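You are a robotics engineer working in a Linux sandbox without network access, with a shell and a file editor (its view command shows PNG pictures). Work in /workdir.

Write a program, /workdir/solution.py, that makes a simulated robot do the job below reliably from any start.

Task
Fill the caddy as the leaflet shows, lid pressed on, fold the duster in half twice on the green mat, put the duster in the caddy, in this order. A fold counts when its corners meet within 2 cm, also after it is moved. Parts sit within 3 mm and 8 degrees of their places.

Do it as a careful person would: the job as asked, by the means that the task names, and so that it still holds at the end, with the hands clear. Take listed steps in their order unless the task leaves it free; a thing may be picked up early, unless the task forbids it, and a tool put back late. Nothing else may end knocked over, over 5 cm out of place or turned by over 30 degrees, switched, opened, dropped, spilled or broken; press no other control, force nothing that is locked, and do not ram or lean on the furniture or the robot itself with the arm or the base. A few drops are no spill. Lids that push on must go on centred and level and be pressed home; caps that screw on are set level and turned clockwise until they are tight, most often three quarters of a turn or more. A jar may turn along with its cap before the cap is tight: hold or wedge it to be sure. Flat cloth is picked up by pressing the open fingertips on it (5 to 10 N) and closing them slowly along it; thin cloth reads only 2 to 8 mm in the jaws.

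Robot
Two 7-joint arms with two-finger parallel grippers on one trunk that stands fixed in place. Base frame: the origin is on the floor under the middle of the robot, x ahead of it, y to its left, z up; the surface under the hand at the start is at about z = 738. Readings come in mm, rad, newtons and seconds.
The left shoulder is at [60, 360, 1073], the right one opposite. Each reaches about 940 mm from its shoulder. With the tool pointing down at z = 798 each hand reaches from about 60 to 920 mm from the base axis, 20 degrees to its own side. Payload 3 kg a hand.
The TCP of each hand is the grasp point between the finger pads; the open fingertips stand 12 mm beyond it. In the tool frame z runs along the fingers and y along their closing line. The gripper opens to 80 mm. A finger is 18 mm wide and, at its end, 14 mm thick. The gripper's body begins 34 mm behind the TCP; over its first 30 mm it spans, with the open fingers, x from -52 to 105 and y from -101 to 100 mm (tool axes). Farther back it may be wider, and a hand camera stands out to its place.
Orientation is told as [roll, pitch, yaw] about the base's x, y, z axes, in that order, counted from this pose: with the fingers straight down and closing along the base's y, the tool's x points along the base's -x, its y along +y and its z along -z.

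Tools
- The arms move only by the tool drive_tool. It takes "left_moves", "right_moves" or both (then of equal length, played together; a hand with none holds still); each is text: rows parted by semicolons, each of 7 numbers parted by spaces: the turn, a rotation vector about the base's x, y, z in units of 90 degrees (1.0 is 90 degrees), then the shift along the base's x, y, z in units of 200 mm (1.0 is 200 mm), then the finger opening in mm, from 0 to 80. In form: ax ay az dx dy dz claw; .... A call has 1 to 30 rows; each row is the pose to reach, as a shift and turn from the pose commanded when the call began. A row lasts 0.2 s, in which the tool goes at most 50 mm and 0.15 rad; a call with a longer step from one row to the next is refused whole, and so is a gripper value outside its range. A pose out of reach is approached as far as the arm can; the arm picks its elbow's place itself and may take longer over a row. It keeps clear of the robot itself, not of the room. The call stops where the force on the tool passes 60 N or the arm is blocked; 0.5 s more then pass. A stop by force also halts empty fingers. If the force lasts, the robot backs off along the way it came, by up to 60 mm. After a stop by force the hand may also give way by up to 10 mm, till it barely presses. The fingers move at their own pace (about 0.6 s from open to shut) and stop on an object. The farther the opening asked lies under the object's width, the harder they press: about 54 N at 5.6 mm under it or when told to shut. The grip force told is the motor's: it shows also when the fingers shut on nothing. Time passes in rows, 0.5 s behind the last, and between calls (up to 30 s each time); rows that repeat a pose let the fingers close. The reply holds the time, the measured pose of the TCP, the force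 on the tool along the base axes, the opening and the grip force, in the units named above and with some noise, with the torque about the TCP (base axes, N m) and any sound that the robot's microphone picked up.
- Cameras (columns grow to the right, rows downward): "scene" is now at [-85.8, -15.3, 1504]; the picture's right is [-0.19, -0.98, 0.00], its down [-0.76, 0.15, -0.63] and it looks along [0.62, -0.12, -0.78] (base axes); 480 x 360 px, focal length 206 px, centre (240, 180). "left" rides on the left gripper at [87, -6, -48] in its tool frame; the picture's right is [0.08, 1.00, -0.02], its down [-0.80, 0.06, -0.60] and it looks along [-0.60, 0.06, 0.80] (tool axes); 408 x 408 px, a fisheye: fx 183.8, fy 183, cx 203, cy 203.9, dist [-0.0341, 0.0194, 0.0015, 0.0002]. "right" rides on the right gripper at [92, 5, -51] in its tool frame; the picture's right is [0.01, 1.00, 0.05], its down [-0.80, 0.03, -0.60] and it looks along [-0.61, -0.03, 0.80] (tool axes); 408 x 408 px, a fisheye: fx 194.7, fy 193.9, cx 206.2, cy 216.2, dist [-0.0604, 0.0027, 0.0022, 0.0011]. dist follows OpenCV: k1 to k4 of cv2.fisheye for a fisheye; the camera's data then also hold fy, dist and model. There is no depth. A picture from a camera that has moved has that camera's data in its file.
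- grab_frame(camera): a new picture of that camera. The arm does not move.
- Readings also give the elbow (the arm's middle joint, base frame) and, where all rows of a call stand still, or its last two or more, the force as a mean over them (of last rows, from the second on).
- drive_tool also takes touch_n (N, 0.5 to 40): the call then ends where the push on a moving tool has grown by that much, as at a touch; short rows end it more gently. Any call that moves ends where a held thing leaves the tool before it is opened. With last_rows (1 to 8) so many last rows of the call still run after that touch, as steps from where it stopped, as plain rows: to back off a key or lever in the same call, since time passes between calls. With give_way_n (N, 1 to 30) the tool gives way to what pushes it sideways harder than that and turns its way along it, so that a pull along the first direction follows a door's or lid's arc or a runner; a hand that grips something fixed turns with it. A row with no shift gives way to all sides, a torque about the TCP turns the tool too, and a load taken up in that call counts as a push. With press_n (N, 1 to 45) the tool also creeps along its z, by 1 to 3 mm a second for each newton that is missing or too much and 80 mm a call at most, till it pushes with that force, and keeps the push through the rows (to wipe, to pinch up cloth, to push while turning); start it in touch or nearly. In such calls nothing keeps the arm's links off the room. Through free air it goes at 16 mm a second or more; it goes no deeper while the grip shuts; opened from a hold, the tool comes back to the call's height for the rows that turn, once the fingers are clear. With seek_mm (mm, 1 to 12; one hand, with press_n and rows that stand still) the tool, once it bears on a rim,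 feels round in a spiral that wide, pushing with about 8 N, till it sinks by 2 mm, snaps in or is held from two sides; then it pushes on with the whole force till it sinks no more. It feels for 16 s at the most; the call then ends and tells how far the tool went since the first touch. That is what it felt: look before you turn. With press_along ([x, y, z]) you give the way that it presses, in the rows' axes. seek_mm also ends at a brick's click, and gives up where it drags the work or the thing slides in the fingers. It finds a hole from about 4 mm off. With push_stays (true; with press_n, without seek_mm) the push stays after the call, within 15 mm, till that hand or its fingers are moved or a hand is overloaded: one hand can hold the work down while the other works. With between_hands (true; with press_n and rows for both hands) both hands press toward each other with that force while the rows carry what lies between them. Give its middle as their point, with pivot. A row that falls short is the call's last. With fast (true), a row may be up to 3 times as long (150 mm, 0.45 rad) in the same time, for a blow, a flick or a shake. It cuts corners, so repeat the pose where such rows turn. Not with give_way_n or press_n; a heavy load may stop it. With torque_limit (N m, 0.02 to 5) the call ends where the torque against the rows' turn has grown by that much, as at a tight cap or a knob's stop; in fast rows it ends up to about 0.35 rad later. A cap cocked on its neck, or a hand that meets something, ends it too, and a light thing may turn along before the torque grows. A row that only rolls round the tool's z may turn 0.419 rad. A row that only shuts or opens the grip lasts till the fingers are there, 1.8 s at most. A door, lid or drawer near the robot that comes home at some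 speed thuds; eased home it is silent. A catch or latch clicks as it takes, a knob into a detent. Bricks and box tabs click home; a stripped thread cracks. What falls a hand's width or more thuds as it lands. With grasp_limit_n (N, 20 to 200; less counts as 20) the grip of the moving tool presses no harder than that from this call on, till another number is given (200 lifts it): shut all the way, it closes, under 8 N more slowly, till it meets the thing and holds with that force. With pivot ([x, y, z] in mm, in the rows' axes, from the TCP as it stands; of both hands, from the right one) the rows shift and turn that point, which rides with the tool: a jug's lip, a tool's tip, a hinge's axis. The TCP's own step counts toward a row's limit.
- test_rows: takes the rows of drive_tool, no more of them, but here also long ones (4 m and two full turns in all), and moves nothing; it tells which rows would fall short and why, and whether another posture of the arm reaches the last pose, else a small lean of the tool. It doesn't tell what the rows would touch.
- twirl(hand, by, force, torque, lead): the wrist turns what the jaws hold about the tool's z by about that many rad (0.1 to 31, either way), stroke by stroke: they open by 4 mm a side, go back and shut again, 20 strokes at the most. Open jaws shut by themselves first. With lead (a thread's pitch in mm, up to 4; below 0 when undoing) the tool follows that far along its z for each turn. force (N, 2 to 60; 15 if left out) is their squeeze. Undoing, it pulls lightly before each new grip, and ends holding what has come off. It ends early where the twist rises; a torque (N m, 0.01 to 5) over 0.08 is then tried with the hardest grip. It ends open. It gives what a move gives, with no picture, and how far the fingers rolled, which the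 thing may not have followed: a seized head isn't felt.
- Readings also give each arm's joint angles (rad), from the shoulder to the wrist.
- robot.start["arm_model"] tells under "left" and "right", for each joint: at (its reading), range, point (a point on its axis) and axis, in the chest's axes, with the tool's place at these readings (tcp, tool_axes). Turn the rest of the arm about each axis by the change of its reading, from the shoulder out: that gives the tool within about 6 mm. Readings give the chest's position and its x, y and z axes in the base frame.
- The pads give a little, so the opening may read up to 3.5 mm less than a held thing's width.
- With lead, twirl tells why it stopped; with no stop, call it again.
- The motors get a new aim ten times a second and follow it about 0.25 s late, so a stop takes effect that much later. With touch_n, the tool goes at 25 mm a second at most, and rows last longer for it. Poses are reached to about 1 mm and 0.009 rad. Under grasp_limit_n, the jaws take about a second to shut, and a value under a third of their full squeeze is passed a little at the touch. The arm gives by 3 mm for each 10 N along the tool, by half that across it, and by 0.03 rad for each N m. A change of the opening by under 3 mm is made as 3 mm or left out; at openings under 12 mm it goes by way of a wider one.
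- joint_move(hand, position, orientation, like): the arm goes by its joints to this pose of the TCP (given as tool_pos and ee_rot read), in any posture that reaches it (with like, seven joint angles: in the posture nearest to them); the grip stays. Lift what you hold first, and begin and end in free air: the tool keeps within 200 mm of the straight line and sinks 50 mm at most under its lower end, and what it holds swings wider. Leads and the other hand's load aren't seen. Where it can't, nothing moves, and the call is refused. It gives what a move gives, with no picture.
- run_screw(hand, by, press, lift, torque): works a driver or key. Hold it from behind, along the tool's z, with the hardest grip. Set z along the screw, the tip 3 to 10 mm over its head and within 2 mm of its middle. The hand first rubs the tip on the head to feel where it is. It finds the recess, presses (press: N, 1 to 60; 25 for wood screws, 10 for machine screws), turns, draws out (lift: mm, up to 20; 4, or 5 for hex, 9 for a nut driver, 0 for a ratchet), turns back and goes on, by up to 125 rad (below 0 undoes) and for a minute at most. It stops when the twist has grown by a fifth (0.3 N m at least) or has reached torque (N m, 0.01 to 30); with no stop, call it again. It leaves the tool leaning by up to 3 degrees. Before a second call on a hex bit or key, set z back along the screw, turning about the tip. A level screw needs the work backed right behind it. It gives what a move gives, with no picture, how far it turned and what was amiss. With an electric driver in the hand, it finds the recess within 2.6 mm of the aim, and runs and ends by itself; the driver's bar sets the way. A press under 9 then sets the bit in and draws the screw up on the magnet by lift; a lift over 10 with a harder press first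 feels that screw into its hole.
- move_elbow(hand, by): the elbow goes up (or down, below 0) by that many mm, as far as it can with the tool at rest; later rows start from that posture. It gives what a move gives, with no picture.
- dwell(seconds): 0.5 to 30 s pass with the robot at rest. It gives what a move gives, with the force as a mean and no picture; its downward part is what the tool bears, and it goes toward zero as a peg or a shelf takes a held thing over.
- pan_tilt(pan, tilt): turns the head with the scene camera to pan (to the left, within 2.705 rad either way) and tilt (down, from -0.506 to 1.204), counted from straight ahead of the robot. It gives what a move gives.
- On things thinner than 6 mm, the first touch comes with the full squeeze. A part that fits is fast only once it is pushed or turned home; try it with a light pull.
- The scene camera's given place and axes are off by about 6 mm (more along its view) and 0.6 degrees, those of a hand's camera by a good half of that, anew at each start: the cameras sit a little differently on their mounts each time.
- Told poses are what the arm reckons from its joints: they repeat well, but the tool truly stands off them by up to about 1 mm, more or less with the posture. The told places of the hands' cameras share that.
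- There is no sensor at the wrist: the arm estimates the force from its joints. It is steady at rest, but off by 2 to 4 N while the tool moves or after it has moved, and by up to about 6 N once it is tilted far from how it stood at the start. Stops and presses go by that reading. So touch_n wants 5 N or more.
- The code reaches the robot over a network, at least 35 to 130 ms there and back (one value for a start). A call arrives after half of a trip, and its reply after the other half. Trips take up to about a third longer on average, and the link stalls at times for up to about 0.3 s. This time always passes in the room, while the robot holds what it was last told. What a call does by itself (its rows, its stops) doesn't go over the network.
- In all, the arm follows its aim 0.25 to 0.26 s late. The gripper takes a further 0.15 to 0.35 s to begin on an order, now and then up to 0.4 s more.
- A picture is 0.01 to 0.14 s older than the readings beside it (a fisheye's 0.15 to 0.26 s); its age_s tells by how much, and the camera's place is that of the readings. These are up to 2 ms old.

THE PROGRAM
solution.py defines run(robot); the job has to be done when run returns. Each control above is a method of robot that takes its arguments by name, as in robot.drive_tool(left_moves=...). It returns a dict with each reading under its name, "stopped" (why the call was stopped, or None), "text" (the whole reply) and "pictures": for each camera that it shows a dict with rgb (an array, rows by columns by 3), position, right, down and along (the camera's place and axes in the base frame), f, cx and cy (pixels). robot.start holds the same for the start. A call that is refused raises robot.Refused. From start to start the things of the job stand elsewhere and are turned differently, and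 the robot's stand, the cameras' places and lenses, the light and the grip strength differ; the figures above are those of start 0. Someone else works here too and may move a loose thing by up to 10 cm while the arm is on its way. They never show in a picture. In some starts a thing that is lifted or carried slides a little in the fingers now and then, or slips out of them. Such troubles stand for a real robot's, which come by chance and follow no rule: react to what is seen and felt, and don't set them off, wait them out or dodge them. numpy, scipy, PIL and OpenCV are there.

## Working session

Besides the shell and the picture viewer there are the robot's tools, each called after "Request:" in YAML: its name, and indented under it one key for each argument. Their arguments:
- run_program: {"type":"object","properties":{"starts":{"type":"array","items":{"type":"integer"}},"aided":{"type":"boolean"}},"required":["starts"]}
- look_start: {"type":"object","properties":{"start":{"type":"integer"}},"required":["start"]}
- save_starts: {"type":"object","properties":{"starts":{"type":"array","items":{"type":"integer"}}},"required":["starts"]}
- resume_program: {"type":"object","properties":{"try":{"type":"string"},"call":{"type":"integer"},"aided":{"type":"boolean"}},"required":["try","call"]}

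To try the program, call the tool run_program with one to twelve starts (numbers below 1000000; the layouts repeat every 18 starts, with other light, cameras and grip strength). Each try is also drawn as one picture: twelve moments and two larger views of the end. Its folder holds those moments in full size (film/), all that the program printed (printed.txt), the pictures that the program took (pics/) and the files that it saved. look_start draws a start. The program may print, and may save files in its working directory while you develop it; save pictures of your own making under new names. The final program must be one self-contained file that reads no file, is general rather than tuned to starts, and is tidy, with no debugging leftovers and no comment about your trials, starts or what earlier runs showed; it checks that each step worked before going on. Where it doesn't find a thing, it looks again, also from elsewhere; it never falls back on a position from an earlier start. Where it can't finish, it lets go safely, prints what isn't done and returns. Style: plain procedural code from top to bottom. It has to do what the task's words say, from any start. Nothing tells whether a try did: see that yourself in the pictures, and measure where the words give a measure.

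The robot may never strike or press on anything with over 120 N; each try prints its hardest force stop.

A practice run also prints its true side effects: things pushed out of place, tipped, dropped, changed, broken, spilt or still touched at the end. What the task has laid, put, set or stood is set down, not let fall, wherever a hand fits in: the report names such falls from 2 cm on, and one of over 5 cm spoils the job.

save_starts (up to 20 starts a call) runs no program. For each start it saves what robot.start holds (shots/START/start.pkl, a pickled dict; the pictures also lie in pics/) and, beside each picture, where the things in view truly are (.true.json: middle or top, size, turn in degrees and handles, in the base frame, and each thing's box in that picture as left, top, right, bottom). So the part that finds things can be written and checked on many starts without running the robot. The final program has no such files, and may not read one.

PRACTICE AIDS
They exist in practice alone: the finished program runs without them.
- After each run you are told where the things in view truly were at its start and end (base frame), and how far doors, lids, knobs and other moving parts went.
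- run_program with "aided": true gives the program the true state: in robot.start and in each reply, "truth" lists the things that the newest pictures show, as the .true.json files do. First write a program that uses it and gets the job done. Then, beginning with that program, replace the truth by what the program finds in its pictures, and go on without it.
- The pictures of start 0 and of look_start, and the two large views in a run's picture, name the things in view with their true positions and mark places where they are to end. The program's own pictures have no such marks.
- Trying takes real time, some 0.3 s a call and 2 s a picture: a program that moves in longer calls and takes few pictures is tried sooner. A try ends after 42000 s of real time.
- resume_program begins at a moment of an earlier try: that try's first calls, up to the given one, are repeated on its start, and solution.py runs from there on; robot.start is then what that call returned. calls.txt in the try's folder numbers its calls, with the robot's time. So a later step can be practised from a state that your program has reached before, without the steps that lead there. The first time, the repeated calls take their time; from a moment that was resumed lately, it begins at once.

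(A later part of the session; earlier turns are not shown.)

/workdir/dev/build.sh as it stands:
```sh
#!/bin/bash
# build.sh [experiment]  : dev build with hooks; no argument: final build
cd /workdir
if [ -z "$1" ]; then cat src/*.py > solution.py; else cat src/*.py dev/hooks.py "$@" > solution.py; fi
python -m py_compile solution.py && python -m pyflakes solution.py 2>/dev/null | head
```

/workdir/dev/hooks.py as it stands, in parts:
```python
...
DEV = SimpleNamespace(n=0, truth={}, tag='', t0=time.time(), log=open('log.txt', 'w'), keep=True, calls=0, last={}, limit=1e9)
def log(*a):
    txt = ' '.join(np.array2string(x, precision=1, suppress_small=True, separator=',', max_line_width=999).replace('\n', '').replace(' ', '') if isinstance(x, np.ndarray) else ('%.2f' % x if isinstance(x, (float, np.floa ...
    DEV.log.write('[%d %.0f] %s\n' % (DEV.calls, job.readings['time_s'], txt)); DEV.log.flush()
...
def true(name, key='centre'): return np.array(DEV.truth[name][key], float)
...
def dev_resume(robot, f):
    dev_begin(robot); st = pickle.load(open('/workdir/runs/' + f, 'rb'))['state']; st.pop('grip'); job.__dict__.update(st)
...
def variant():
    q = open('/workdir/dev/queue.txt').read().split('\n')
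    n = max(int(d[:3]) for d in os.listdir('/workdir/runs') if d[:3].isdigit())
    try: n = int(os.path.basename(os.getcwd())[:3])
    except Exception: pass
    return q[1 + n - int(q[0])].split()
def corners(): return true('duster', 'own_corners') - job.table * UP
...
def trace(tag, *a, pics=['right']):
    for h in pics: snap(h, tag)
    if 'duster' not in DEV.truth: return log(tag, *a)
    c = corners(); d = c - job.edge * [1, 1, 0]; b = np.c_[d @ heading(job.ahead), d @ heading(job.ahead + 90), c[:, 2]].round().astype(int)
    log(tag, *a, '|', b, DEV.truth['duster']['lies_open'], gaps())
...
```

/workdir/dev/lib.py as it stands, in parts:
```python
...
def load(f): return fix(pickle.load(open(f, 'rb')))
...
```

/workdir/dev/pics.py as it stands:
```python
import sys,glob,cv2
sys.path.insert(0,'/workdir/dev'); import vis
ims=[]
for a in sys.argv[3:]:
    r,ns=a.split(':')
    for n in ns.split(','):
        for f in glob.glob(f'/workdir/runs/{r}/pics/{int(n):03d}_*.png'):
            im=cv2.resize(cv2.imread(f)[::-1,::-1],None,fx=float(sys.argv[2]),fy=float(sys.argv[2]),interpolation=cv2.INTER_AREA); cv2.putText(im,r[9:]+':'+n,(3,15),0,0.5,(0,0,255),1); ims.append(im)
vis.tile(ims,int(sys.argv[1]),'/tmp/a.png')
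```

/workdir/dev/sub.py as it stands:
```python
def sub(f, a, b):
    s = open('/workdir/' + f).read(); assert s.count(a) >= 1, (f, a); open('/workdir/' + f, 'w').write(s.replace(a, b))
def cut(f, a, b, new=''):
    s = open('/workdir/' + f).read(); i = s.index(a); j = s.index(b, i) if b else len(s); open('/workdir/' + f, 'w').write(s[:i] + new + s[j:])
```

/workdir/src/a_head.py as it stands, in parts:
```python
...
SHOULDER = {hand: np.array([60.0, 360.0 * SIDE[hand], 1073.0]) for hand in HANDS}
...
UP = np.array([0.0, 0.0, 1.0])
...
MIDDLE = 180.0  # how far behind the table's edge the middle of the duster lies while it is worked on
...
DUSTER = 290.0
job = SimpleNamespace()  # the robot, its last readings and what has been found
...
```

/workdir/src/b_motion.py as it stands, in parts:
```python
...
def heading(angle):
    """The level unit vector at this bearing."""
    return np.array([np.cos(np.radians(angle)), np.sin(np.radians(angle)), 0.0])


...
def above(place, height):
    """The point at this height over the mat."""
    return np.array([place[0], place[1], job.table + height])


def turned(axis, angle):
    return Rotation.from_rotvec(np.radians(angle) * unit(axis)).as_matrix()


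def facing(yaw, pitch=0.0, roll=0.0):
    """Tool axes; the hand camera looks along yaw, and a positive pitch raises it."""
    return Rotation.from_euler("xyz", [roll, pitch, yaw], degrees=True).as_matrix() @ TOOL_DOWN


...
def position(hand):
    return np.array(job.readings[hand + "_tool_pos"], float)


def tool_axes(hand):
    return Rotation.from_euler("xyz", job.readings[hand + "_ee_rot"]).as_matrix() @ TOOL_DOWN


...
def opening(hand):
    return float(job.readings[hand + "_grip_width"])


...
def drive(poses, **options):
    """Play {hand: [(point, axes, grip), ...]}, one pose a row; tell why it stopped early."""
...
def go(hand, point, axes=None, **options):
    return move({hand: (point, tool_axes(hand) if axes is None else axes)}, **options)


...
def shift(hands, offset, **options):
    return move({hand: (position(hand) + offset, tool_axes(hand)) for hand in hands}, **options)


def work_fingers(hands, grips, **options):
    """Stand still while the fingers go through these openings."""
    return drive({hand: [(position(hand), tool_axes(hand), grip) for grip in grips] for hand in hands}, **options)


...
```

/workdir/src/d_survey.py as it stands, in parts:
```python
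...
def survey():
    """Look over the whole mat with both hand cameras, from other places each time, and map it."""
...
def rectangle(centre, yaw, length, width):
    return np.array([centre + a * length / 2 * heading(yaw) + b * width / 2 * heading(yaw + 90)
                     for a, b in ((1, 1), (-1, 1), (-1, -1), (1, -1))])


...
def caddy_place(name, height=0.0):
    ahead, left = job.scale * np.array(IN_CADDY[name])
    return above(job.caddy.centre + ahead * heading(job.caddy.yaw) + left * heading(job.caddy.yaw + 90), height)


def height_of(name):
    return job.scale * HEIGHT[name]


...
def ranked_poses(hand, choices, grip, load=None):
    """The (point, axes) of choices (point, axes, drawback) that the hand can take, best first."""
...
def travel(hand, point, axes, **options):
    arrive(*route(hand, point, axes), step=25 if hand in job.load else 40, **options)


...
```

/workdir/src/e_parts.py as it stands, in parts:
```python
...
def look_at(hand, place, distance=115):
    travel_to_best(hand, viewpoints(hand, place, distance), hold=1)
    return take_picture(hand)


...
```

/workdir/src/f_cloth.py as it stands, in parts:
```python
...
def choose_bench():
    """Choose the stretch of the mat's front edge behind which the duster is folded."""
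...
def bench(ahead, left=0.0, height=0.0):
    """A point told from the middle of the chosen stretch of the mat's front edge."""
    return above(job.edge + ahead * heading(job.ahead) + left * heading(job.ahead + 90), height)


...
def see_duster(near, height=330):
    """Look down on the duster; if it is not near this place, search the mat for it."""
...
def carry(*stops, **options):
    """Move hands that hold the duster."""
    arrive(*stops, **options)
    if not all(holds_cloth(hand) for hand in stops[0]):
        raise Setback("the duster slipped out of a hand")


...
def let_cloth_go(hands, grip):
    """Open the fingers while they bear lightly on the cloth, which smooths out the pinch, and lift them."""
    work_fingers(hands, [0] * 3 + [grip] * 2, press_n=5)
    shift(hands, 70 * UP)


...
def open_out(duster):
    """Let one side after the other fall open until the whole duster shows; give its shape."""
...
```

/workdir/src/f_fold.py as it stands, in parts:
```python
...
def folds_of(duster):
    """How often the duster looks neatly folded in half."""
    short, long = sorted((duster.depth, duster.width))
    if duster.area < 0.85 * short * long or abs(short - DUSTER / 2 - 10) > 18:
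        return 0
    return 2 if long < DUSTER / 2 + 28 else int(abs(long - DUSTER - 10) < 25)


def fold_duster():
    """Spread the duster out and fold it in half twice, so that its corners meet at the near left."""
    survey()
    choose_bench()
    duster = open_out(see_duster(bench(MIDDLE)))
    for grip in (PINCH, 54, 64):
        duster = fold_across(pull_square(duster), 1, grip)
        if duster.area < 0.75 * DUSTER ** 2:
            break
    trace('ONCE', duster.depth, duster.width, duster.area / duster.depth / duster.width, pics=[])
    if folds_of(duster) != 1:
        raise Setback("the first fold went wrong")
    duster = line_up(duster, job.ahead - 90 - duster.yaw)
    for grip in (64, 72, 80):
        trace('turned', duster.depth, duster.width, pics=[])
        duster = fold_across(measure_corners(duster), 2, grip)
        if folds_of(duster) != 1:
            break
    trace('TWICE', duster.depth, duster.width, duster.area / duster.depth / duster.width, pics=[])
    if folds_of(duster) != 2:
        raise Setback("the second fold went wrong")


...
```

```bash
cd /workdir && ls runs/064_start21/snap*see_duster.pkl | tail -2; cat > dev/x_try.py <<'E'
def run(robot):
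    import glob
    s = os.getcwd().split('start')[-1]
    dev_resume(robot, sorted(glob.glob(f'/workdir/runs/064_start{s}/snap*see_duster.pkl'))[-2][14:]); DEV.limit = job.readings['time_s'] + 200
    op, r, press, lift = map(float, variant()); log('variant', op, r, press, lift)
    duster = see_duster(bench(120), 230); trace('before', pics=[])
    place, axes = duster.corners[3] + r * heading(duster.yaw + 135), facing(duster.yaw + 135)
    travel("right", above(place, 45), axes, grip=op)
    go("right", above(place, 24))
    work_fingers(["right"], [op] * 5 + [0] * 2, press_n=press, grasp_limit_n=60)
    trace('stack pinched', opening("right"))
    extent = (rectangle(duster.centre - 65 * UP, duster.yaw, duster.depth, duster.width) - position("right")) @ axes
    job.load["right"] = SimpleNamespace(width=opening("right"), axes=axes, box=[extent.min(0) * [1, 1, 0], extent.max(0)], height=24)
    centre, yaw = duster.centre, duster.yaw
    offset, tray, choices = position("right") - centre, caddy_place("tray", height_of("tray") + 8), []
    for quarter in range(0, 360, 90):
        turn = turned(UP, job.caddy.yaw + quarter - yaw)
        for lean in (0, 10):
            choices.append((tray + turn @ offset, turned(np.cross(tray - SHOULDER["right"], UP), lean) @ turn @ tool_axes("right"), 4 * lean))
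    poses = ranked_poses("right", choices, op)
    go("right", above(centre, lift), step=20)
    trace('lifted', opening("right"))
    point, axes = poses[0]
    over = above(point - 150 * axes[:, 0], lift)
    carry({"right": (over, axes)}, step=25, hold=2)
    trace('over', opening("right"))
    carry({"right": (point - 80 * axes[:, 0] + 45 * UP, axes)}, step=15); trace('half')
    carry({"right": (point, axes)}, step=15); trace('down')
    let_cloth_go(["right"], op); job.load.clear()
    trace('STOWED')
    look_at("right", tray, 200); trace('end', true('duster') - tray, pics=[])
    if op == 80 and r == 62:
        log(np.array(job.readings['right_joint angles']))
        for k in range(2):
            job.readings.update(job.robot.joint_move(hand='right', position=above((600, -300), 370).tolist(), orientation=[0, 0, 0], like=[0, 0, 0, 2.1, 0, 1, 0]))
            log(np.array(job.readings['right_joint angles']))
E
printf '65\n80 62 10 150\n56 45 10 180\n80 100 10 130\n' > dev/queue.txt; dev/build.sh dev/x_try.py
```

```text
runs/064_start21/snap_037_right_see_duster.pkl
runs/064_start21/snap_038_right_see_duster.pkl
```

Request:
resume_program:
  try: "064_start21"
  call: 347
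  aided: true

```text
start 21: the program ran to its end; ended at 646 s after 24 calls; force stops 0; side effects: none; picture: runs/065_start21/film.png
truly, at the start (base frame, mm): wax tin middle [849.0, 59.0, 763.0], turned 62.0 degrees; wax brush middle [763.0, 132.0, 752.0], turned 160.0 degrees; tin lid middle [697.0, -115.0, 748.0], turned 44.0 degrees; duster middle [610.0, 118.0, 758.0], its own corners [[712.0, 151.0, 743.0], [697.0, 80.0, 765.0], [496.0, 85.0, 743.0], [575.0, 209.0, 743.0]], 26% lying open; green mat top [758.0, -185.0, 742.0], turned -101.0 degrees; caddy top [640.0, -460.0, 748.0], turned -103.0 degrees; caddy middle [603.0, -451.0, 758.0], turned -103.0 degrees
truly, at the end (base frame, mm): wax tin middle [502.0, -378.0, 776.0], turned 68.0 degrees; wax brush middle [476.0, -482.0, 810.0], turned 13.0 degrees; tin lid middle [502.0, -378.0, 796.0], turned 45.0 degrees; duster middle [637.0, -470.0, 758.0], its own corners [[621.0, -377.0, 749.0], [623.0, -365.0, 753.0], [621.0, -376.0, 753.0], [613.0, -416.0, 755.0]], 20% lying open; green mat top [758.0, -185.0, 742.0], turned -101.0 degrees; caddy top [641.0, -460.0, 748.0], turned -103.0 degrees; caddy middle [603.0, -451.0, 758.0], turned -103.0 degrees; waxing caddy leaflet middle [939.0, -279.0, 884.0], turned -98.0 degrees
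```

```bash
cd /workdir; cut -c1-170 runs/065_start21/log.txt | head -50; python dev/vis.py raw /tmp/a.png 8 130 1.55 runs/065_start21/snap_*.pkl
```

```text
[0 610] variant 80.00 62.00 10.00 150.00
[4 612] before | [[48,37,1],[66,82,1],[57,66,1],[80,52,6]] 0.28 [49,27,18,36,31,33]
[8 624] stack pinched 9.00 | [[45,35,1],[67,80,1],[58,63,1],[97,42,22]] 0.20 [50,49,19,56,31,53]
[10 626] lifted 4.80 | [[100,59,30],[94,71,25],[85,60,46],[87,45,92]] 0.10 [14,48,25,65,22,72]
[12 632] over 4.80 | [[190,-380,37],[189,-373,31],[181,-380,53],[181,-397,98]] 0.10 [9,48,25,64,18,72]
[14 634] half | [[203,-401,29],[206,-388,22],[204,-395,38],[216,-436,39]] 0.14 [15,42,18,39,10,52]
[16 636] down | [[260,-451,7],[259,-440,11],[259,-452,10],[265,-495,14]] 0.17 [12,43,12,45,3,55]
[19 639] STOWED | [[260,-451,7],[259,-439,11],[260,-450,11],[260,-491,13]] 0.20 [13,41,11,40,4,52]
[22 641] end [-3.,-10.7,2.1] | [[260,-451,7],[259,-439,11],[260,-450,11],[260,-491,13]] 0.20 [13,41,11,40,4,52]
[22 641] [-0.9,0.4,0.9,2.3,-0.8,0.7,-1.6]
[23 644] [-0.2,-0.,0.3,2.,0.,1.2,0.1]
[24 646] [-0.2,-0.,0.3,2.,0.,1.2,0.1]
```

View /tmp/a.png

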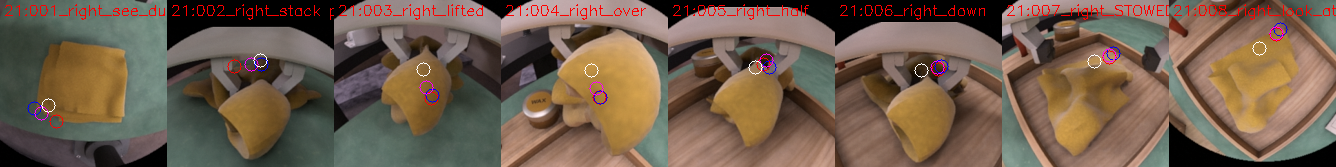

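```bash
cd /workdir && cat > /tmp/e.py <<'E'
exec(open('/workdir/dev/sub.py').read())
sub('src/f_fold.py','''def fold_duster():
    """Spread the duster out and fold it in half twice, so that its corners meet at the near left."""
    survey()
    choose_bench()
    duster = open_out(see_duster(bench(MIDDLE)))
''','''def fold_duster():
    """Spread the duster out and fold it in half twice, so that its corners meet at the near left."""
    survey()
    choose_bench()
    fold_twice(open_out(see_duster(bench(MIDDLE))))


def fold_twice(duster):
''')
E
python /tmp/e.py; cat > dev/x_try.py <<'E'
def run(robot):
    import glob
    s = os.getcwd().split('start')[-1]
    dev_resume(robot, sorted(glob.glob(f'/workdir/runs/*_start{s}/snap*filled.pkl'))[-1][14:]); DEV.limit = job.readings['time_s'] + 500
    DEV.keep = False
    duster = see_duster(bench(150))
    if folds_of(duster) != 2:
        fold_twice(duster if duster.area > 0.95 * DUSTER ** 2 else open_out(duster))
    DEV.keep = True
    margin, roll, press = map(float, variant()); log('variant', margin, roll, press)
    duster = see_duster(bench(120), 230); trace('before', pics=[])
    out = heading(duster.yaw); line = duster.outline[np.abs((duster.outline - duster.centre) @ heading(duster.yaw + 90)) < 2]
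    edge = line[(line @ out).argmax()]; op = margin + 8
    axes = turned(np.cross(UP, out), roll) @ facing(duster.yaw + 90)
    place = edge - (margin - op / 2) * out
    travel("right", above(place, 50), axes, grip=op)
    go("right", above(place, 28))
    here = position("right")
    drive({"right": [(here - (op - g) / 2 * out, axes, g) for g in [op] * 6 + list(np.linspace(op, 12, 6)) + [0, 0]]}, press_n=press, grasp_limit_n=45)
    trace('stack pinched', opening("right"), position("right")[2] - job.table)
    axes = facing(duster.yaw + 90)
    carry({"right": (above(edge - 50 * out, 100), axes)}, {"right": (above(edge - 90 * out, 190), axes)}, step=20, hold=2)
    trace('lifted', opening("right"))
    tray = caddy_place("tray"); way = heading(job.caddy.yaw - 90); axes = facing(job.caddy.yaw)
    wall = above(tray - job.scale * 100 * way, height_of("wall"))
    carry({"right": (above(wall - 35 * way, 190), axes)}, {"right": (above(wall - 35 * way, 152), axes)}, step=20, hold=2)
    trace('over', opening("right"))
    arc = [{"right": (wall + 118 * (np.cos(a) * UP + np.sin(a) * way) + 5 * UP, axes)} for a in np.radians([0, 20, 40, 60, 80])]
    carry(*arc[:3], step=15); trace('half')
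    carry(*arc[3:], {"right": (above(tray + 62 * way, height_of("tray") + 22), axes)}, step=15); trace('down')
    work_fingers(["right"], [25, 25]); shift(["right"], 70 * UP)
    trace('STOWED')
    look_at("right", tray, 200); trace('end', true('duster') - tray, pics=[])
E
printf '66\n30 8 5\n' > dev/queue.txt; dev/build.sh dev/x_try.py
```

```text
(no output)
```

Request:
resume_program:
  try: "064_start21"
  call: 260
  aided: true

```text
start 21: the program crashed; ended at 459 s after 0 calls; force stops 0; side effects: none; picture: runs/066_start21/film.png
truly, at the start (base frame, mm): wax tin middle [849.0, 59.0, 763.0], turned 62.0 degrees; wax brush middle [763.0, 132.0, 752.0], turned 160.0 degrees; tin lid middle [697.0, -115.0, 748.0], turned 44.0 degrees; duster middle [610.0, 118.0, 758.0], its own corners [[712.0, 151.0, 743.0], [697.0, 80.0, 765.0], [496.0, 85.0, 743.0], [575.0, 209.0, 743.0]], 26% lying open; green mat top [758.0, -185.0, 742.0], turned -101.0 degrees; caddy top [640.0, -460.0, 748.0], turned -103.0 degrees; caddy middle [603.0, -451.0, 758.0], turned -103.0 degrees
truly, at the end (base frame, mm): wax tin middle [502.0, -378.0, 776.0], turned 68.0 degrees; wax brush middle [476.0, -482.0, 810.0], turned 13.0 degrees; tin lid middle [502.0, -378.0, 796.0], turned 45.0 degrees; duster middle [639.0, 78.0, 743.0], its own corners [[512.0, 239.0, 743.0], [796.0, 195.0, 743.0], [765.0, -76.0, 743.0], [476.0, -39.0, 743.0]], 94% lying open; green mat top [758.0, -185.0, 742.0], turned -101.0 degrees; caddy top [641.0, -460.0, 748.0], turned -103.0 degrees
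Traceback (most recent call last):
  File "solution.py", line 1357, in run
    duster = see_duster(bench(150))
                        ~~~~~^^^^^
  File "solution.py", line 932, in bench
    return above(job.edge + ahead * heading(job.ahead) + left * heading(job.ahead + 90), height)
                 ^^^^^^^^
AttributeError: 'types.SimpleNamespace' object has no attribute 'edge'
```

```bash
cd /workdir; cut -c1-170 runs/066_start21/log.txt | head -50; python dev/vis.py raw /tmp/a.png 4 150 1.0 runs/066_start21/snap_*.pkl
```

```text
Traceback (most recent call last):
  File "/workdir/dev/vis.py", line 31, in <module>
    p = pickle.load(open(f, 'rb')); T = things(p)
                    ~~~~^^^^^^^^^
FileNotFoundError: [Errno 2] No such file or directory: 'runs/066_start21/snap_*.pkl'
```

View /tmp/a.png

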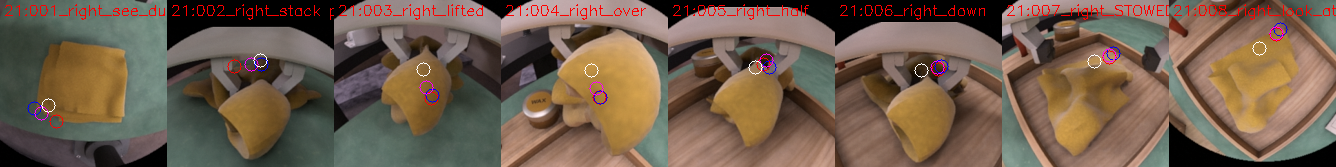

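```bash
cd /workdir && sed -i 's/^    DEV.keep = False$/    DEV.keep = False; choose_bench()/' dev/x_try.py && printf '67\n30 8 5\n' > dev/queue.txt; dev/build.sh dev/x_try.py; grep -c "False; choose_bench" solution.py
```

```text
1
```

Request:
resume_program:
  try: "064_start21"
  call: 260
  aided: true

```text
start 21: the program ran to its end; ended at 669 s after 133 calls; force stops 0; side effects: none; picture: runs/067_start21/film.png
truly, at the start (base frame, mm): wax tin middle [849.0, 59.0, 763.0], turned 62.0 degrees; wax brush middle [763.0, 132.0, 752.0], turned 160.0 degrees; tin lid middle [697.0, -115.0, 748.0], turned 44.0 degrees; duster middle [610.0, 118.0, 758.0], its own corners [[712.0, 151.0, 743.0], [697.0, 80.0, 765.0], [496.0, 85.0, 743.0], [575.0, 209.0, 743.0]], 26% lying open; green mat top [758.0, -185.0, 742.0], turned -101.0 degrees; caddy top [640.0, -460.0, 748.0], turned -103.0 degrees; caddy middle [603.0, -451.0, 758.0], turned -103.0 degrees
truly, at the end (base frame, mm): wax tin middle [502.0, -378.0, 776.0], turned 68.0 degrees; wax brush middle [476.0, -482.0, 810.0], turned 13.0 degrees; tin lid middle [502.0, -378.0, 796.0], turned 45.0 degrees; duster middle [645.0, -428.0, 757.0], its own corners [[736.0, -417.0, 749.0], [633.0, -307.0, 743.0], [650.0, -297.0, 755.0], [721.0, -432.0, 752.0]], 33% lying open; green mat top [758.0, -185.0, 742.0], turned -101.0 degrees; caddy top [641.0, -460.0, 748.0], turned -103.0 degrees; caddy middle [603.0, -451.0, 758.0], turned -103.0 degrees; ladder rung middle [561.0, -687.0, 847.0], turned -72.0 degrees; waxing caddy leaflet middle [939.0, -279.0, 884.0], turned -98.0 degrees; ladder rung middle [504.0, -706.0, 847.0], turned -72.0 degrees; ladder rung middle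 [448.0, -668.0, 839.0], turned -101.0 degrees; rung stand middle [504.0, -706.0, 757.0], turned 18.0 degrees
```

```bash
cd /workdir; cut -c1-170 runs/067_start21/log.txt | head -50; python dev/vis.py raw /tmp/a.png 4 150 1.0 runs/067_start21/snap_*.pkl
```

```text
[16 475] measured [270.,287.,278.,289.] 6 | [[32,126,1],[319,138,1],[341,-134,1],[50,-154,1]] 0.94 [287,291,273,280,404,396]
[36 509] measured [279.,290.,286.,290.] 9 | [[37,131,1],[327,140,1],[335,-140,1],[44,-159,1]] 0.96 [291,291,281,290,403,412]
[56 536] measured [287.,292.,288.,291.] 7 | [[32,133,1],[326,142,1],[341,-145,1],[48,-158,1]] 0.98 [294,293,288,292,416,409]
[61 549] pinched 44.00 2.50 5.50 | [[54,138,1],[308,146,1],[323,-150,1],[68,-158,1]] 0.88 [254,254,296,297,394,387]
[61 549] at [[183,126,15],[193,-136,14]]
[65 553] hang 262.31 | [[88,148,34],[99,143,34],[95,-150,35],[90,-146,37]] 0.10 [11,7,293,294,298,289]
[73 572] ONCE 157.03 306.51 0.93 | [[49,147,2],[50,142,1],[53,-152,1],[55,-149,3]] 0.51 [5,5,294,295,299,291]
[82 593] turned 300.37 156.44 | [[320,76,2],[315,75,1],[28,60,1],[32,58,3]] 0.49 [5,5,287,289,292,284]
[99 615] pinched 64 9.00 3.80 | [[300,69,2],[296,68,1],[58,64,1],[63,62,3]] 0.41 [4,5,238,237,242,233]
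[99 615] at [[175,60,16],[182,-54,15]]
[103 619] hang 113.73 | [[108,47,33],[107,45,33],[88,52,31],[86,56,49]] 0.07 [3,18,20,29,21,28]
[111 637] TWICE 153.70 158.45 0.93 | [[49,52,1],[52,47,2],[48,55,4],[65,60,7]] 0.25 [5,18,9,19,4,19]
[111 637] variant 30.00 8.00 5.00
[115 640] before | [[49,52,1],[52,47,2],[48,55,4],[65,60,7]] 0.25 [5,18,9,19,4,19]
[119 650] stack pinched 9.50 14.60 | [[45,52,1],[47,46,2],[44,54,4],[60,60,7]] 0.24 [6,18,8,18,4,19]
[121 653] lifted 8.50 | [[129,55,33],[85,-3,1],[78,30,1],[94,44,52]] 0.11 [80,55,34,42,65,70]
[123 659] over 2.50 | [[361,-385,1],[255,-311,1],[281,-290,1],[348,-369,20]] 0.14 [129,106,34,28,124,111]
[125 661] half | [[373,-413,30],[255,-325,1],[270,-309,1],[361,-429,37]] 0.25 [149,155,22,20,149,152]
[127 664] down | [[379,-474,7],[256,-386,1],[270,-374,14],[367,-492,10]] 0.32 [151,153,23,21,148,153]
[130 667] STOWED | [[379,-474,7],[256,-386,1],[271,-373,13],[367,-492,10]] 0.33 [151,153,23,21,148,153]
[133 669] end [5.,31.3,15.1] | [[379,-474,7],[256,-386,1],[271,-373,13],[367,-492,10]] 0.33 [151,153,23,21,148,153]
```

View /tmp/a.png

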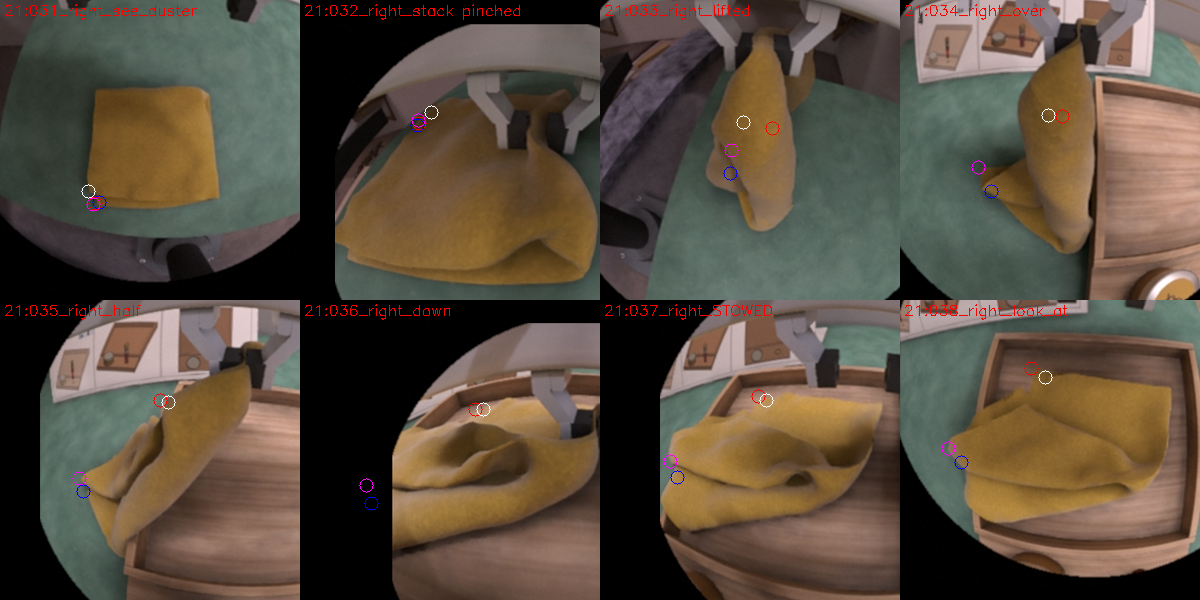

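```bash
cd /workdir && cat > dev/x_try.py <<'E'
def run(robot):
    import glob
    s = os.getcwd().split('start')[-1]
    dev_resume(robot, sorted(glob.glob(f'/workdir/runs/*_start{s}/snap*filled.pkl'))[-1][14:]); DEV.limit = job.readings['time_s'] + 500
    choose_bench()
    side, inset, aside, turn, op, asym, roll, press = map(float, variant()); log('variant', *variant())
    duster = see_duster(bench(120), 230); trace('before', pics=[])
    out = heading(duster.yaw + side); line = duster.outline[np.abs((duster.outline - duster.centre) @ np.cross(UP, out) - aside) < 2]
    edge = line[(line @ out).argmax()]
    level = facing(duster.yaw + side + turn); axes = turned(np.cross(UP, out), roll) @ level
    place = edge - inset * out
    travel("right", above(place, 50), axes, grip=op)
    go("right", above(place, 26))
    here = position("right")
    drive({"right": [(here - asym * (op - max(g, 8)) / 2 * out, axes, g) for g in [op] * 7 + list(np.linspace(op, 14, 8)) + [0] * 3]}, press_n=press, grasp_limit_n=60)
    trace('stack pinched', opening("right"), position("right")[2] - job.table)
    offset = position("right") - duster.centre; offset[2] = 0; axes = level; length = 60 + np.linalg.norm(offset) * 1.4
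    carry({"right": (above(duster.centre, length + 55), axes)}, step=15, hold=2)
    trace('lifted', opening("right"))
    tray = caddy_place("tray", height_of("tray") + 21)
    turn = turned(UP, job.caddy.yaw - duster.yaw + 90 * np.floor((-90 - side) / 90))
    point, axes, way = tray + turn @ offset, turn @ axes, turn @ out
    carry({"right": (above(point - (length + 40) * way, length + 55), axes)}, {"right": (above(point - (length + 40) * way, length + 25), axes)}, step=20, hold=2)
    trace('over', opening("right"), pics=[])
    carry({"right": (point - 0.5 * length * way + 0.6 * length * UP, axes)}, step=15); trace('half')
    carry({"right": (point, axes)}, step=15); trace('down')
    here = position("right")
    drive({"right": [(here + asym * max(g - 8, 0) / 2 * way, axes, g) for g in [0] * 3 + list(np.linspace(14, op, 6)) + [op]]}, press_n=4)
    shift(["right"], 70 * UP)
    look_at("right", tray, 200); trace('end', true('duster') - tray, pics=[])
E
printf '68\n0 30 0 90 80 1 4 10\n-45 40 0 180 80 0 0 6\n135 42 0 0 80 0 0 6\n' > dev/queue.txt; dev/build.sh dev/x_try.py
```

```text
(no output)
```

Request:
resume_program:
  try: "067_start21"
  call: 371
  aided: true

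```text
start 21: the program ran to its end; ended at 669 s after 21 calls; force stops 0; side effects: none; picture: runs/068_start21/film.png
truly, at the start (base frame, mm): wax tin middle [849.0, 59.0, 763.0], turned 62.0 degrees; wax brush middle [763.0, 132.0, 752.0], turned 160.0 degrees; tin lid middle [697.0, -115.0, 748.0], turned 44.0 degrees; duster middle [610.0, 118.0, 758.0], its own corners [[712.0, 151.0, 743.0], [697.0, 80.0, 765.0], [496.0, 85.0, 743.0], [575.0, 209.0, 743.0]], 26% lying open; green mat top [758.0, -185.0, 742.0], turned -101.0 degrees; caddy top [640.0, -460.0, 748.0], turned -103.0 degrees; caddy middle [603.0, -451.0, 758.0], turned -103.0 degrees
truly, at the end (base frame, mm): wax tin middle [502.0, -378.0, 776.0], turned 68.0 degrees; wax brush middle [476.0, -482.0, 810.0], turned 13.0 degrees; tin lid middle [502.0, -378.0, 796.0], turned 45.0 degrees; duster middle [643.0, -442.0, 754.0], its own corners [[729.0, -396.0, 749.0], [727.0, -398.0, 751.0], [734.0, -402.0, 752.0], [726.0, -420.0, 755.0]], 24% lying open; green mat top [758.0, -185.0, 742.0], turned -101.0 degrees; caddy top [641.0, -460.0, 748.0], turned -103.0 degrees; caddy middle [603.0, -451.0, 758.0], turned -103.0 degrees; ladder rung middle [561.0, -687.0, 847.0], turned -72.0 degrees; waxing caddy leaflet middle [939.0, -279.0, 884.0], turned -98.0 degrees; ladder rung middle [504.0, -706.0, 847.0], turned -72.0 degrees; ladder rung middle [448.0, -668.0, 839.0], turned -101.0 degrees; rung stand middle [504.0, -706.0, 757.0], turned 18.0 degrees
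```

```bash
cd /workdir; cut -c1-170 runs/068_start21/log.txt | head -50
```

```text
[0 637] variant 0 30 0 90 80 1 4 10
[4 640] before | [[49,52,1],[52,47,2],[48,55,4],[65,60,7]] 0.25 [5,18,9,19,4,19]
[8 650] stack pinched 7.80 14.50 | [[50,55,1],[52,49,2],[47,56,4],[65,61,7]] 0.19 [6,18,9,17,4,18]
[11 654] lifted 5.00 | [[122,53,12],[112,54,20],[104,62,25],[93,52,47]] 0.08 [13,26,12,46,24,33]
[12 660] over 4.80 | [[361,-416,1],[358,-410,1],[365,-397,1],[363,-403,21]] 0.11 [6,21,15,24,19,22]
[14 662] half | [[365,-447,7],[362,-450,9],[370,-450,10],[365,-469,12]] 0.17 [5,20,7,23,6,19]
[16 663] down | [[364,-457,7],[362,-460,9],[369,-459,10],[366,-479,13]] 0.20 [4,20,7,23,7,19]
[21 669] end [3.,17.3,-14.9] | [[368,-455,7],[366,-457,9],[374,-460,10],[369,-479,13]] 0.24 [3,20,8,25,8,22]
```

Request:
resume_program:
  try: "067_start21"
  call: 371
  aided: true

```text
start 21: the program ran to its end; ended at 684 s after 20 calls; force stops 0; side effects: none; picture: runs/069_start21/film.png
truly, at the start (base frame, mm): wax tin middle [849.0, 59.0, 763.0], turned 62.0 degrees; wax brush middle [763.0, 132.0, 752.0], turned 160.0 degrees; tin lid middle [697.0, -115.0, 748.0], turned 44.0 degrees; duster middle [610.0, 118.0, 758.0], its own corners [[712.0, 151.0, 743.0], [697.0, 80.0, 765.0], [496.0, 85.0, 743.0], [575.0, 209.0, 743.0]], 26% lying open; green mat top [758.0, -185.0, 742.0], turned -101.0 degrees; caddy top [640.0, -460.0, 748.0], turned -103.0 degrees; caddy middle [603.0, -451.0, 758.0], turned -103.0 degrees
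truly, at the end (base frame, mm): wax tin middle [502.0, -378.0, 776.0], turned 68.0 degrees; wax brush middle [476.0, -482.0, 810.0], turned 13.0 degrees; tin lid middle [502.0, -378.0, 796.0], turned 45.0 degrees; duster middle [632.0, -462.0, 760.0], its own corners [[723.0, -422.0, 749.0], [712.0, -420.0, 751.0], [717.0, -412.0, 752.0], [707.0, -434.0, 758.0]], 19% lying open; green mat top [758.0, -185.0, 742.0], turned -101.0 degrees; caddy top [641.0, -460.0, 748.0], turned -103.0 degrees; caddy middle [603.0, -451.0, 758.0], turned -103.0 degrees; waxing caddy leaflet middle [939.0, -279.0, 884.0], turned -98.0 degrees; ladder rung middle [561.0, -687.0, 847.0], turned -72.0 degrees; ladder rung middle [504.0, -706.0, 847.0], turned -72.0 degrees; ladder rung middle [448.0, -668.0, 839.0], turned -101.0 degrees; rung stand middle [504.0, -706.0, 757.0], turned 18.0 degrees
```

Request:
resume_program:
  try: "067_start21"
  call: 371
  aided: true

```text
start 21: the program ran to its end; ended at 691 s after 22 calls; force stops 0; side effects: none; picture: runs/070_start21/film.png
truly, at the start (base frame, mm): wax tin middle [849.0, 59.0, 763.0], turned 62.0 degrees; wax brush middle [763.0, 132.0, 752.0], turned 160.0 degrees; tin lid middle [697.0, -115.0, 748.0], turned 44.0 degrees; duster middle [610.0, 118.0, 758.0], its own corners [[712.0, 151.0, 743.0], [697.0, 80.0, 765.0], [496.0, 85.0, 743.0], [575.0, 209.0, 743.0]], 26% lying open; green mat top [758.0, -185.0, 742.0], turned -101.0 degrees; caddy top [640.0, -460.0, 748.0], turned -103.0 degrees; caddy middle [603.0, -451.0, 758.0], turned -103.0 degrees
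truly, at the end (base frame, mm): wax tin middle [502.0, -378.0, 776.0], turned 68.0 degrees; wax brush middle [476.0, -482.0, 810.0], turned 13.0 degrees; tin lid middle [502.0, -378.0, 796.0], turned 45.0 degrees; duster middle [571.0, -490.0, 764.0], its own corners [[575.0, -539.0, 783.0], [579.0, -530.0, 780.0], [579.0, -533.0, 780.0], [616.0, -471.0, 792.0]], 13% lying open; green mat top [758.0, -185.0, 742.0], turned -101.0 degrees; caddy top [641.0, -460.0, 748.0], turned -103.0 degrees; ladder rung middle [561.0, -687.0, 847.0], turned -72.0 degrees; caddy middle [603.0, -451.0, 758.0], turned -103.0 degrees; ladder rung middle [504.0, -706.0, 847.0], turned -72.0 degrees; ladder rung middle [448.0, -668.0, 839.0], turned -101.0 degrees; rung stand middle [504.0, -706.0, 757.0], turned 18.0 degrees; waxing caddy leaflet middle [939.0, -279.0, 884.0], turned -98.0 degrees
```

```bash
cd /workdir; cut -c1-170 runs/069_start21/log.txt runs/070_start21/log.txt; python dev/vis.py raw /tmp/a.png 6 130 1.15 runs/06[89]_start21/snap_*.pkl runs/070_start21/snap_*.pkl
```

```text
[0 637] variant -45 40 0 180 80 0 0 6
[4 640] before | [[49,52,1],[52,47,2],[48,55,4],[65,60,7]] 0.25 [5,18,9,19,4,19]
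[8 658] stack pinched 7.20 14.70 | [[60,54,1],[61,47,2],[57,52,4],[81,56,6]] 0.18 [7,24,7,22,4,22]
[10 661] lifted 6.50 | [[72,45,71],[72,45,81],[69,45,79],[77,55,105]] 0.11 [10,29,4,36,9,27]
[11 668] over 6.20 | [[440,-409,39],[439,-405,49],[439,-401,46],[448,-411,72]] 0.11 [11,29,5,34,11,25]
[13 670] half | [[384,-480,7],[377,-475,8],[381,-467,7],[372,-485,19]] 0.12 [9,23,9,17,13,15]
[15 673] down | [[367,-483,7],[356,-483,9],[358,-474,10],[353,-499,13]] 0.17 [11,25,9,22,13,17]
[20 684] end [-8.,-2.7,-8.9] | [[367,-482,7],[356,-482,9],[359,-473,10],[353,-497,16]] 0.19 [11,25,9,22,12,16]
[0 637] variant 135 42 0 0 80 0 0 6
[4 640] before | [[49,52,1],[52,47,2],[48,55,4],[65,60,7]] 0.25 [5,18,9,19,4,19]
[8 657] stack pinched 7.80 16.20 | [[56,56,10],[51,48,16],[61,49,36],[73,55,24]] 0.19 [11,18,22,22,27,25]
[10 661] lifted 7.00 | [[97,20,185],[96,12,191],[106,13,211],[117,19,197]] 0.12 [10,19,22,23,28,23]
[11 668] over 6.80 | [[352,-479,161],[363,-482,165],[367,-478,183],[356,-456,172]] 0.11 [12,26,19,25,27,27]
[13 670] half | [[273,-554,107],[283,-557,112],[287,-553,130],[277,-531,119]] 0.13 [11,26,19,26,27,27]
[17 683] down | [[228,-610,30],[233,-610,32],[231,-600,49],[237,-574,44]] 0.10 [5,28,20,40,22,39]
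[22 691] end [-69.,-30.7,-4.9] | [[244,-625,41],[246,-616,38],[247,-619,38],[271,-551,50]] 0.13 [10,73,3,80,8,71]
```

View /tmp/a.png

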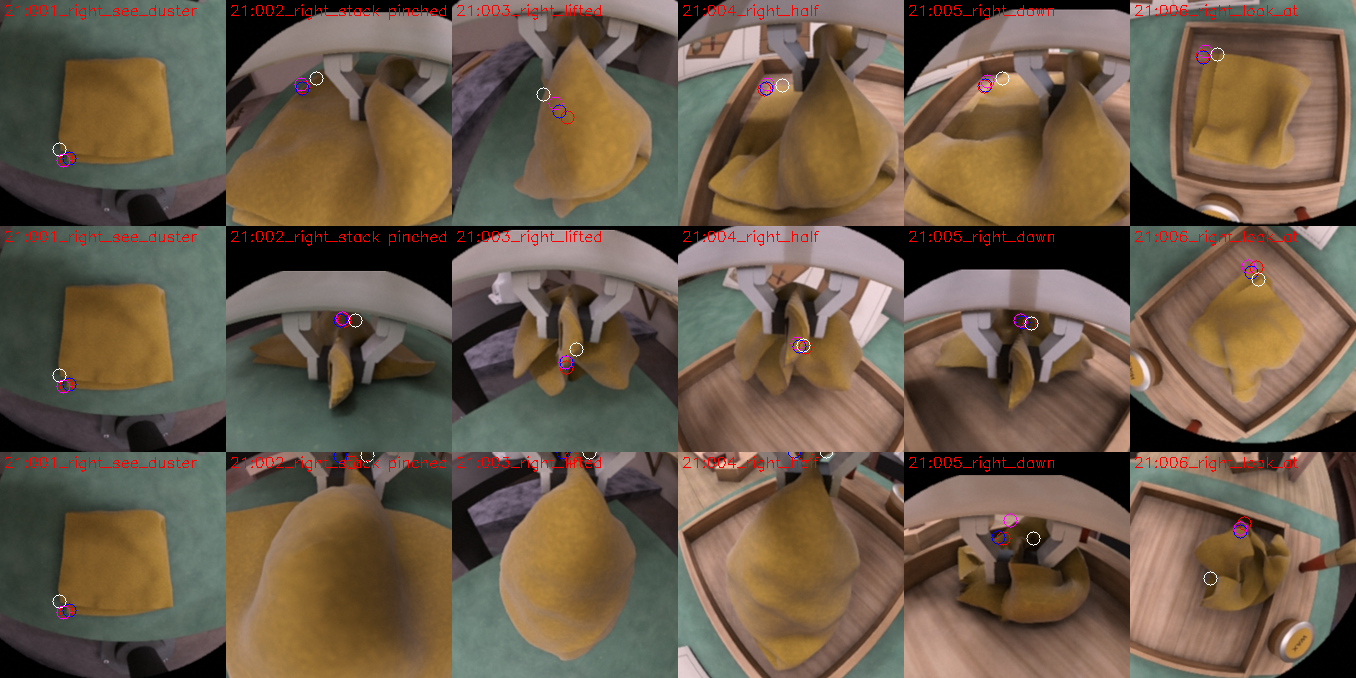

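```bash
cd /workdir && python dev/pics.py 5 0.66 062_start28:104,119,138,141,144 062_start25:100,123,128,156,161; grep -v "^\[.*\(draped\|calib\)" runs/062_start23/log.txt | head -24 | cut -c1-200
```

```text
[84 122] touched [0.1,-0.8,0.5] [-1.1,0.,1.8]
[85 124] pressed [0.5,-0.6,0.4] [-0.7,0.4,1.2] 53.40
[91 129] tin seen [-0.6,-0.5,0.] [0.,-0.5,0.]
[116 161] STOP arrive<travel<travel_to_best stopped in row 8 (left hand): the held thing left the tool; the commanded pose is now the measured one
[116 163] SETBACK close_tin stopped in row 8 (left hand): the held thing left the tool; the commanded pose is now the 
[150 212] touched [-0.1,0.5,7.2] [-1.3,0.4,0.8]
[151 212] STOP work_fingers<fit_in<set_lid stopped in row 3 (right hand): it sank and bears again, or is held from two sides; the commanded pose is now t
[151 218] sought [0.9,-1.3,1.3]
[152 221] pressed [2.,-1.4,1.] [0.2,-1.1,1.8] 56.30
[161 230] SOUND press_down<close_tin<persist {'heard': 'snap'}
[161 234] lid proud 0.84 [-1.7,-0.3,5.6]
[202 304] brush ([818.0, -419.0, 837.0], 2, [774.0, 901.0]) [817.8,-420.2,755.9] [1.5,-0.6,0.] 4.17 [-0.9,1.1,0.9,1.7,-0.2,0.3,-1.]
[207 309] touched [0.8,0.9,21.8] [-1.,-1.6,2.8]
[208 326] sought [5.3,3.9,19.8]
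[209 328] pressed [5.4,3.6,19.6] [0.1,-1.8,2.6] 19.60
[209 328] SETBACK stand_brush the brush did not enter its hole
[248 388] brush ([832.0, -408.0, 835.0], 3, [771.0, 899.0]) [830.2,-410.5,755.9] [1.1,0.1,-0.] 13.47 [-0.9,1.1,0.9,1.6,-0.1,0.4,-1.3]
[253 393] touched [0.1,0.1,24.] [-1.,-2.3,2.]
[254 410] sought [2.8,5.,22.6]
[255 412] pressed [3.5,4.6,22.4] [-1.4,-1.3,3.4] 19.40
[255 412] SETBACK stand_brush the brush did not enter its hole
[306 497] brush ([836.0, -403.0, 839.0], 0, [776.0, 903.0]) [836.1,-402.9,755.9] [1.5,0.6,-0.] 14.16 [-0.7,1.,0.7,1.5,0.3,0.4,-1.4]
[311 504] touched [-0.2,-0.4,0.4] [-0.2,-1.6,4.2]
[312 505] pressed [-0.,-0.3,0.4] [-0.6,-1.9,3.1] 19.20
```

View /tmp/a.png

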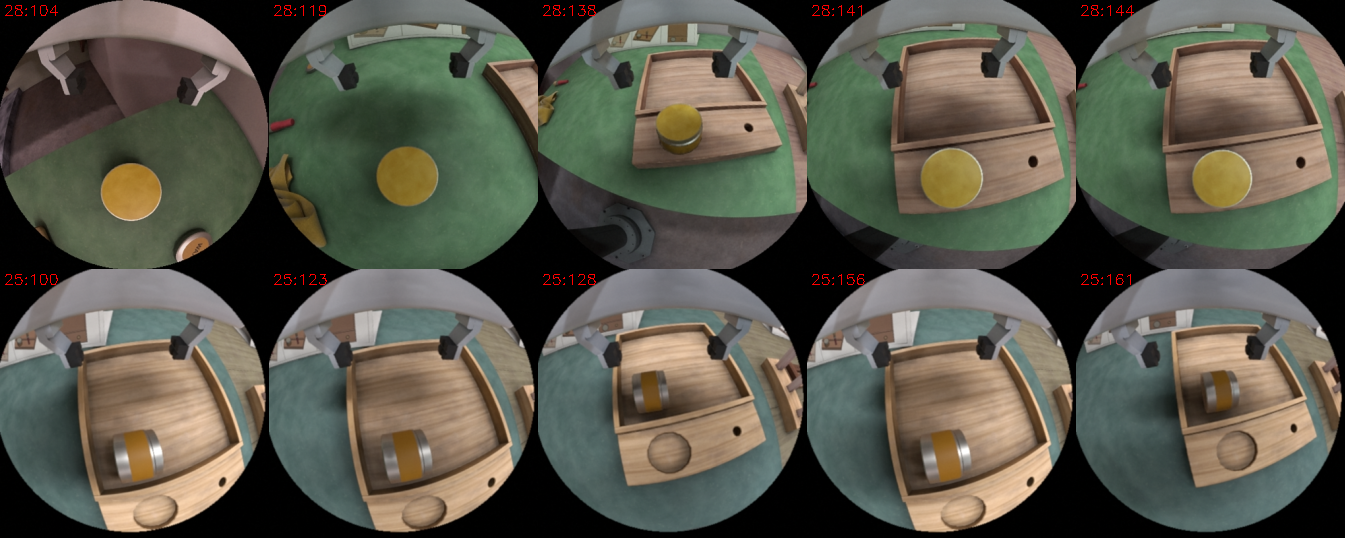

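```bash
cd /workdir && python dev/pics.py 5 0.66 062_start28:148,149,151,152,154,$(ls runs/062_start28/pics/*.png | sed -n 47,51p | xargs -n1 basename | cut -c1-3 | tr '\n' ',' | sed 's/,$//')
```

```text
(no output)
```

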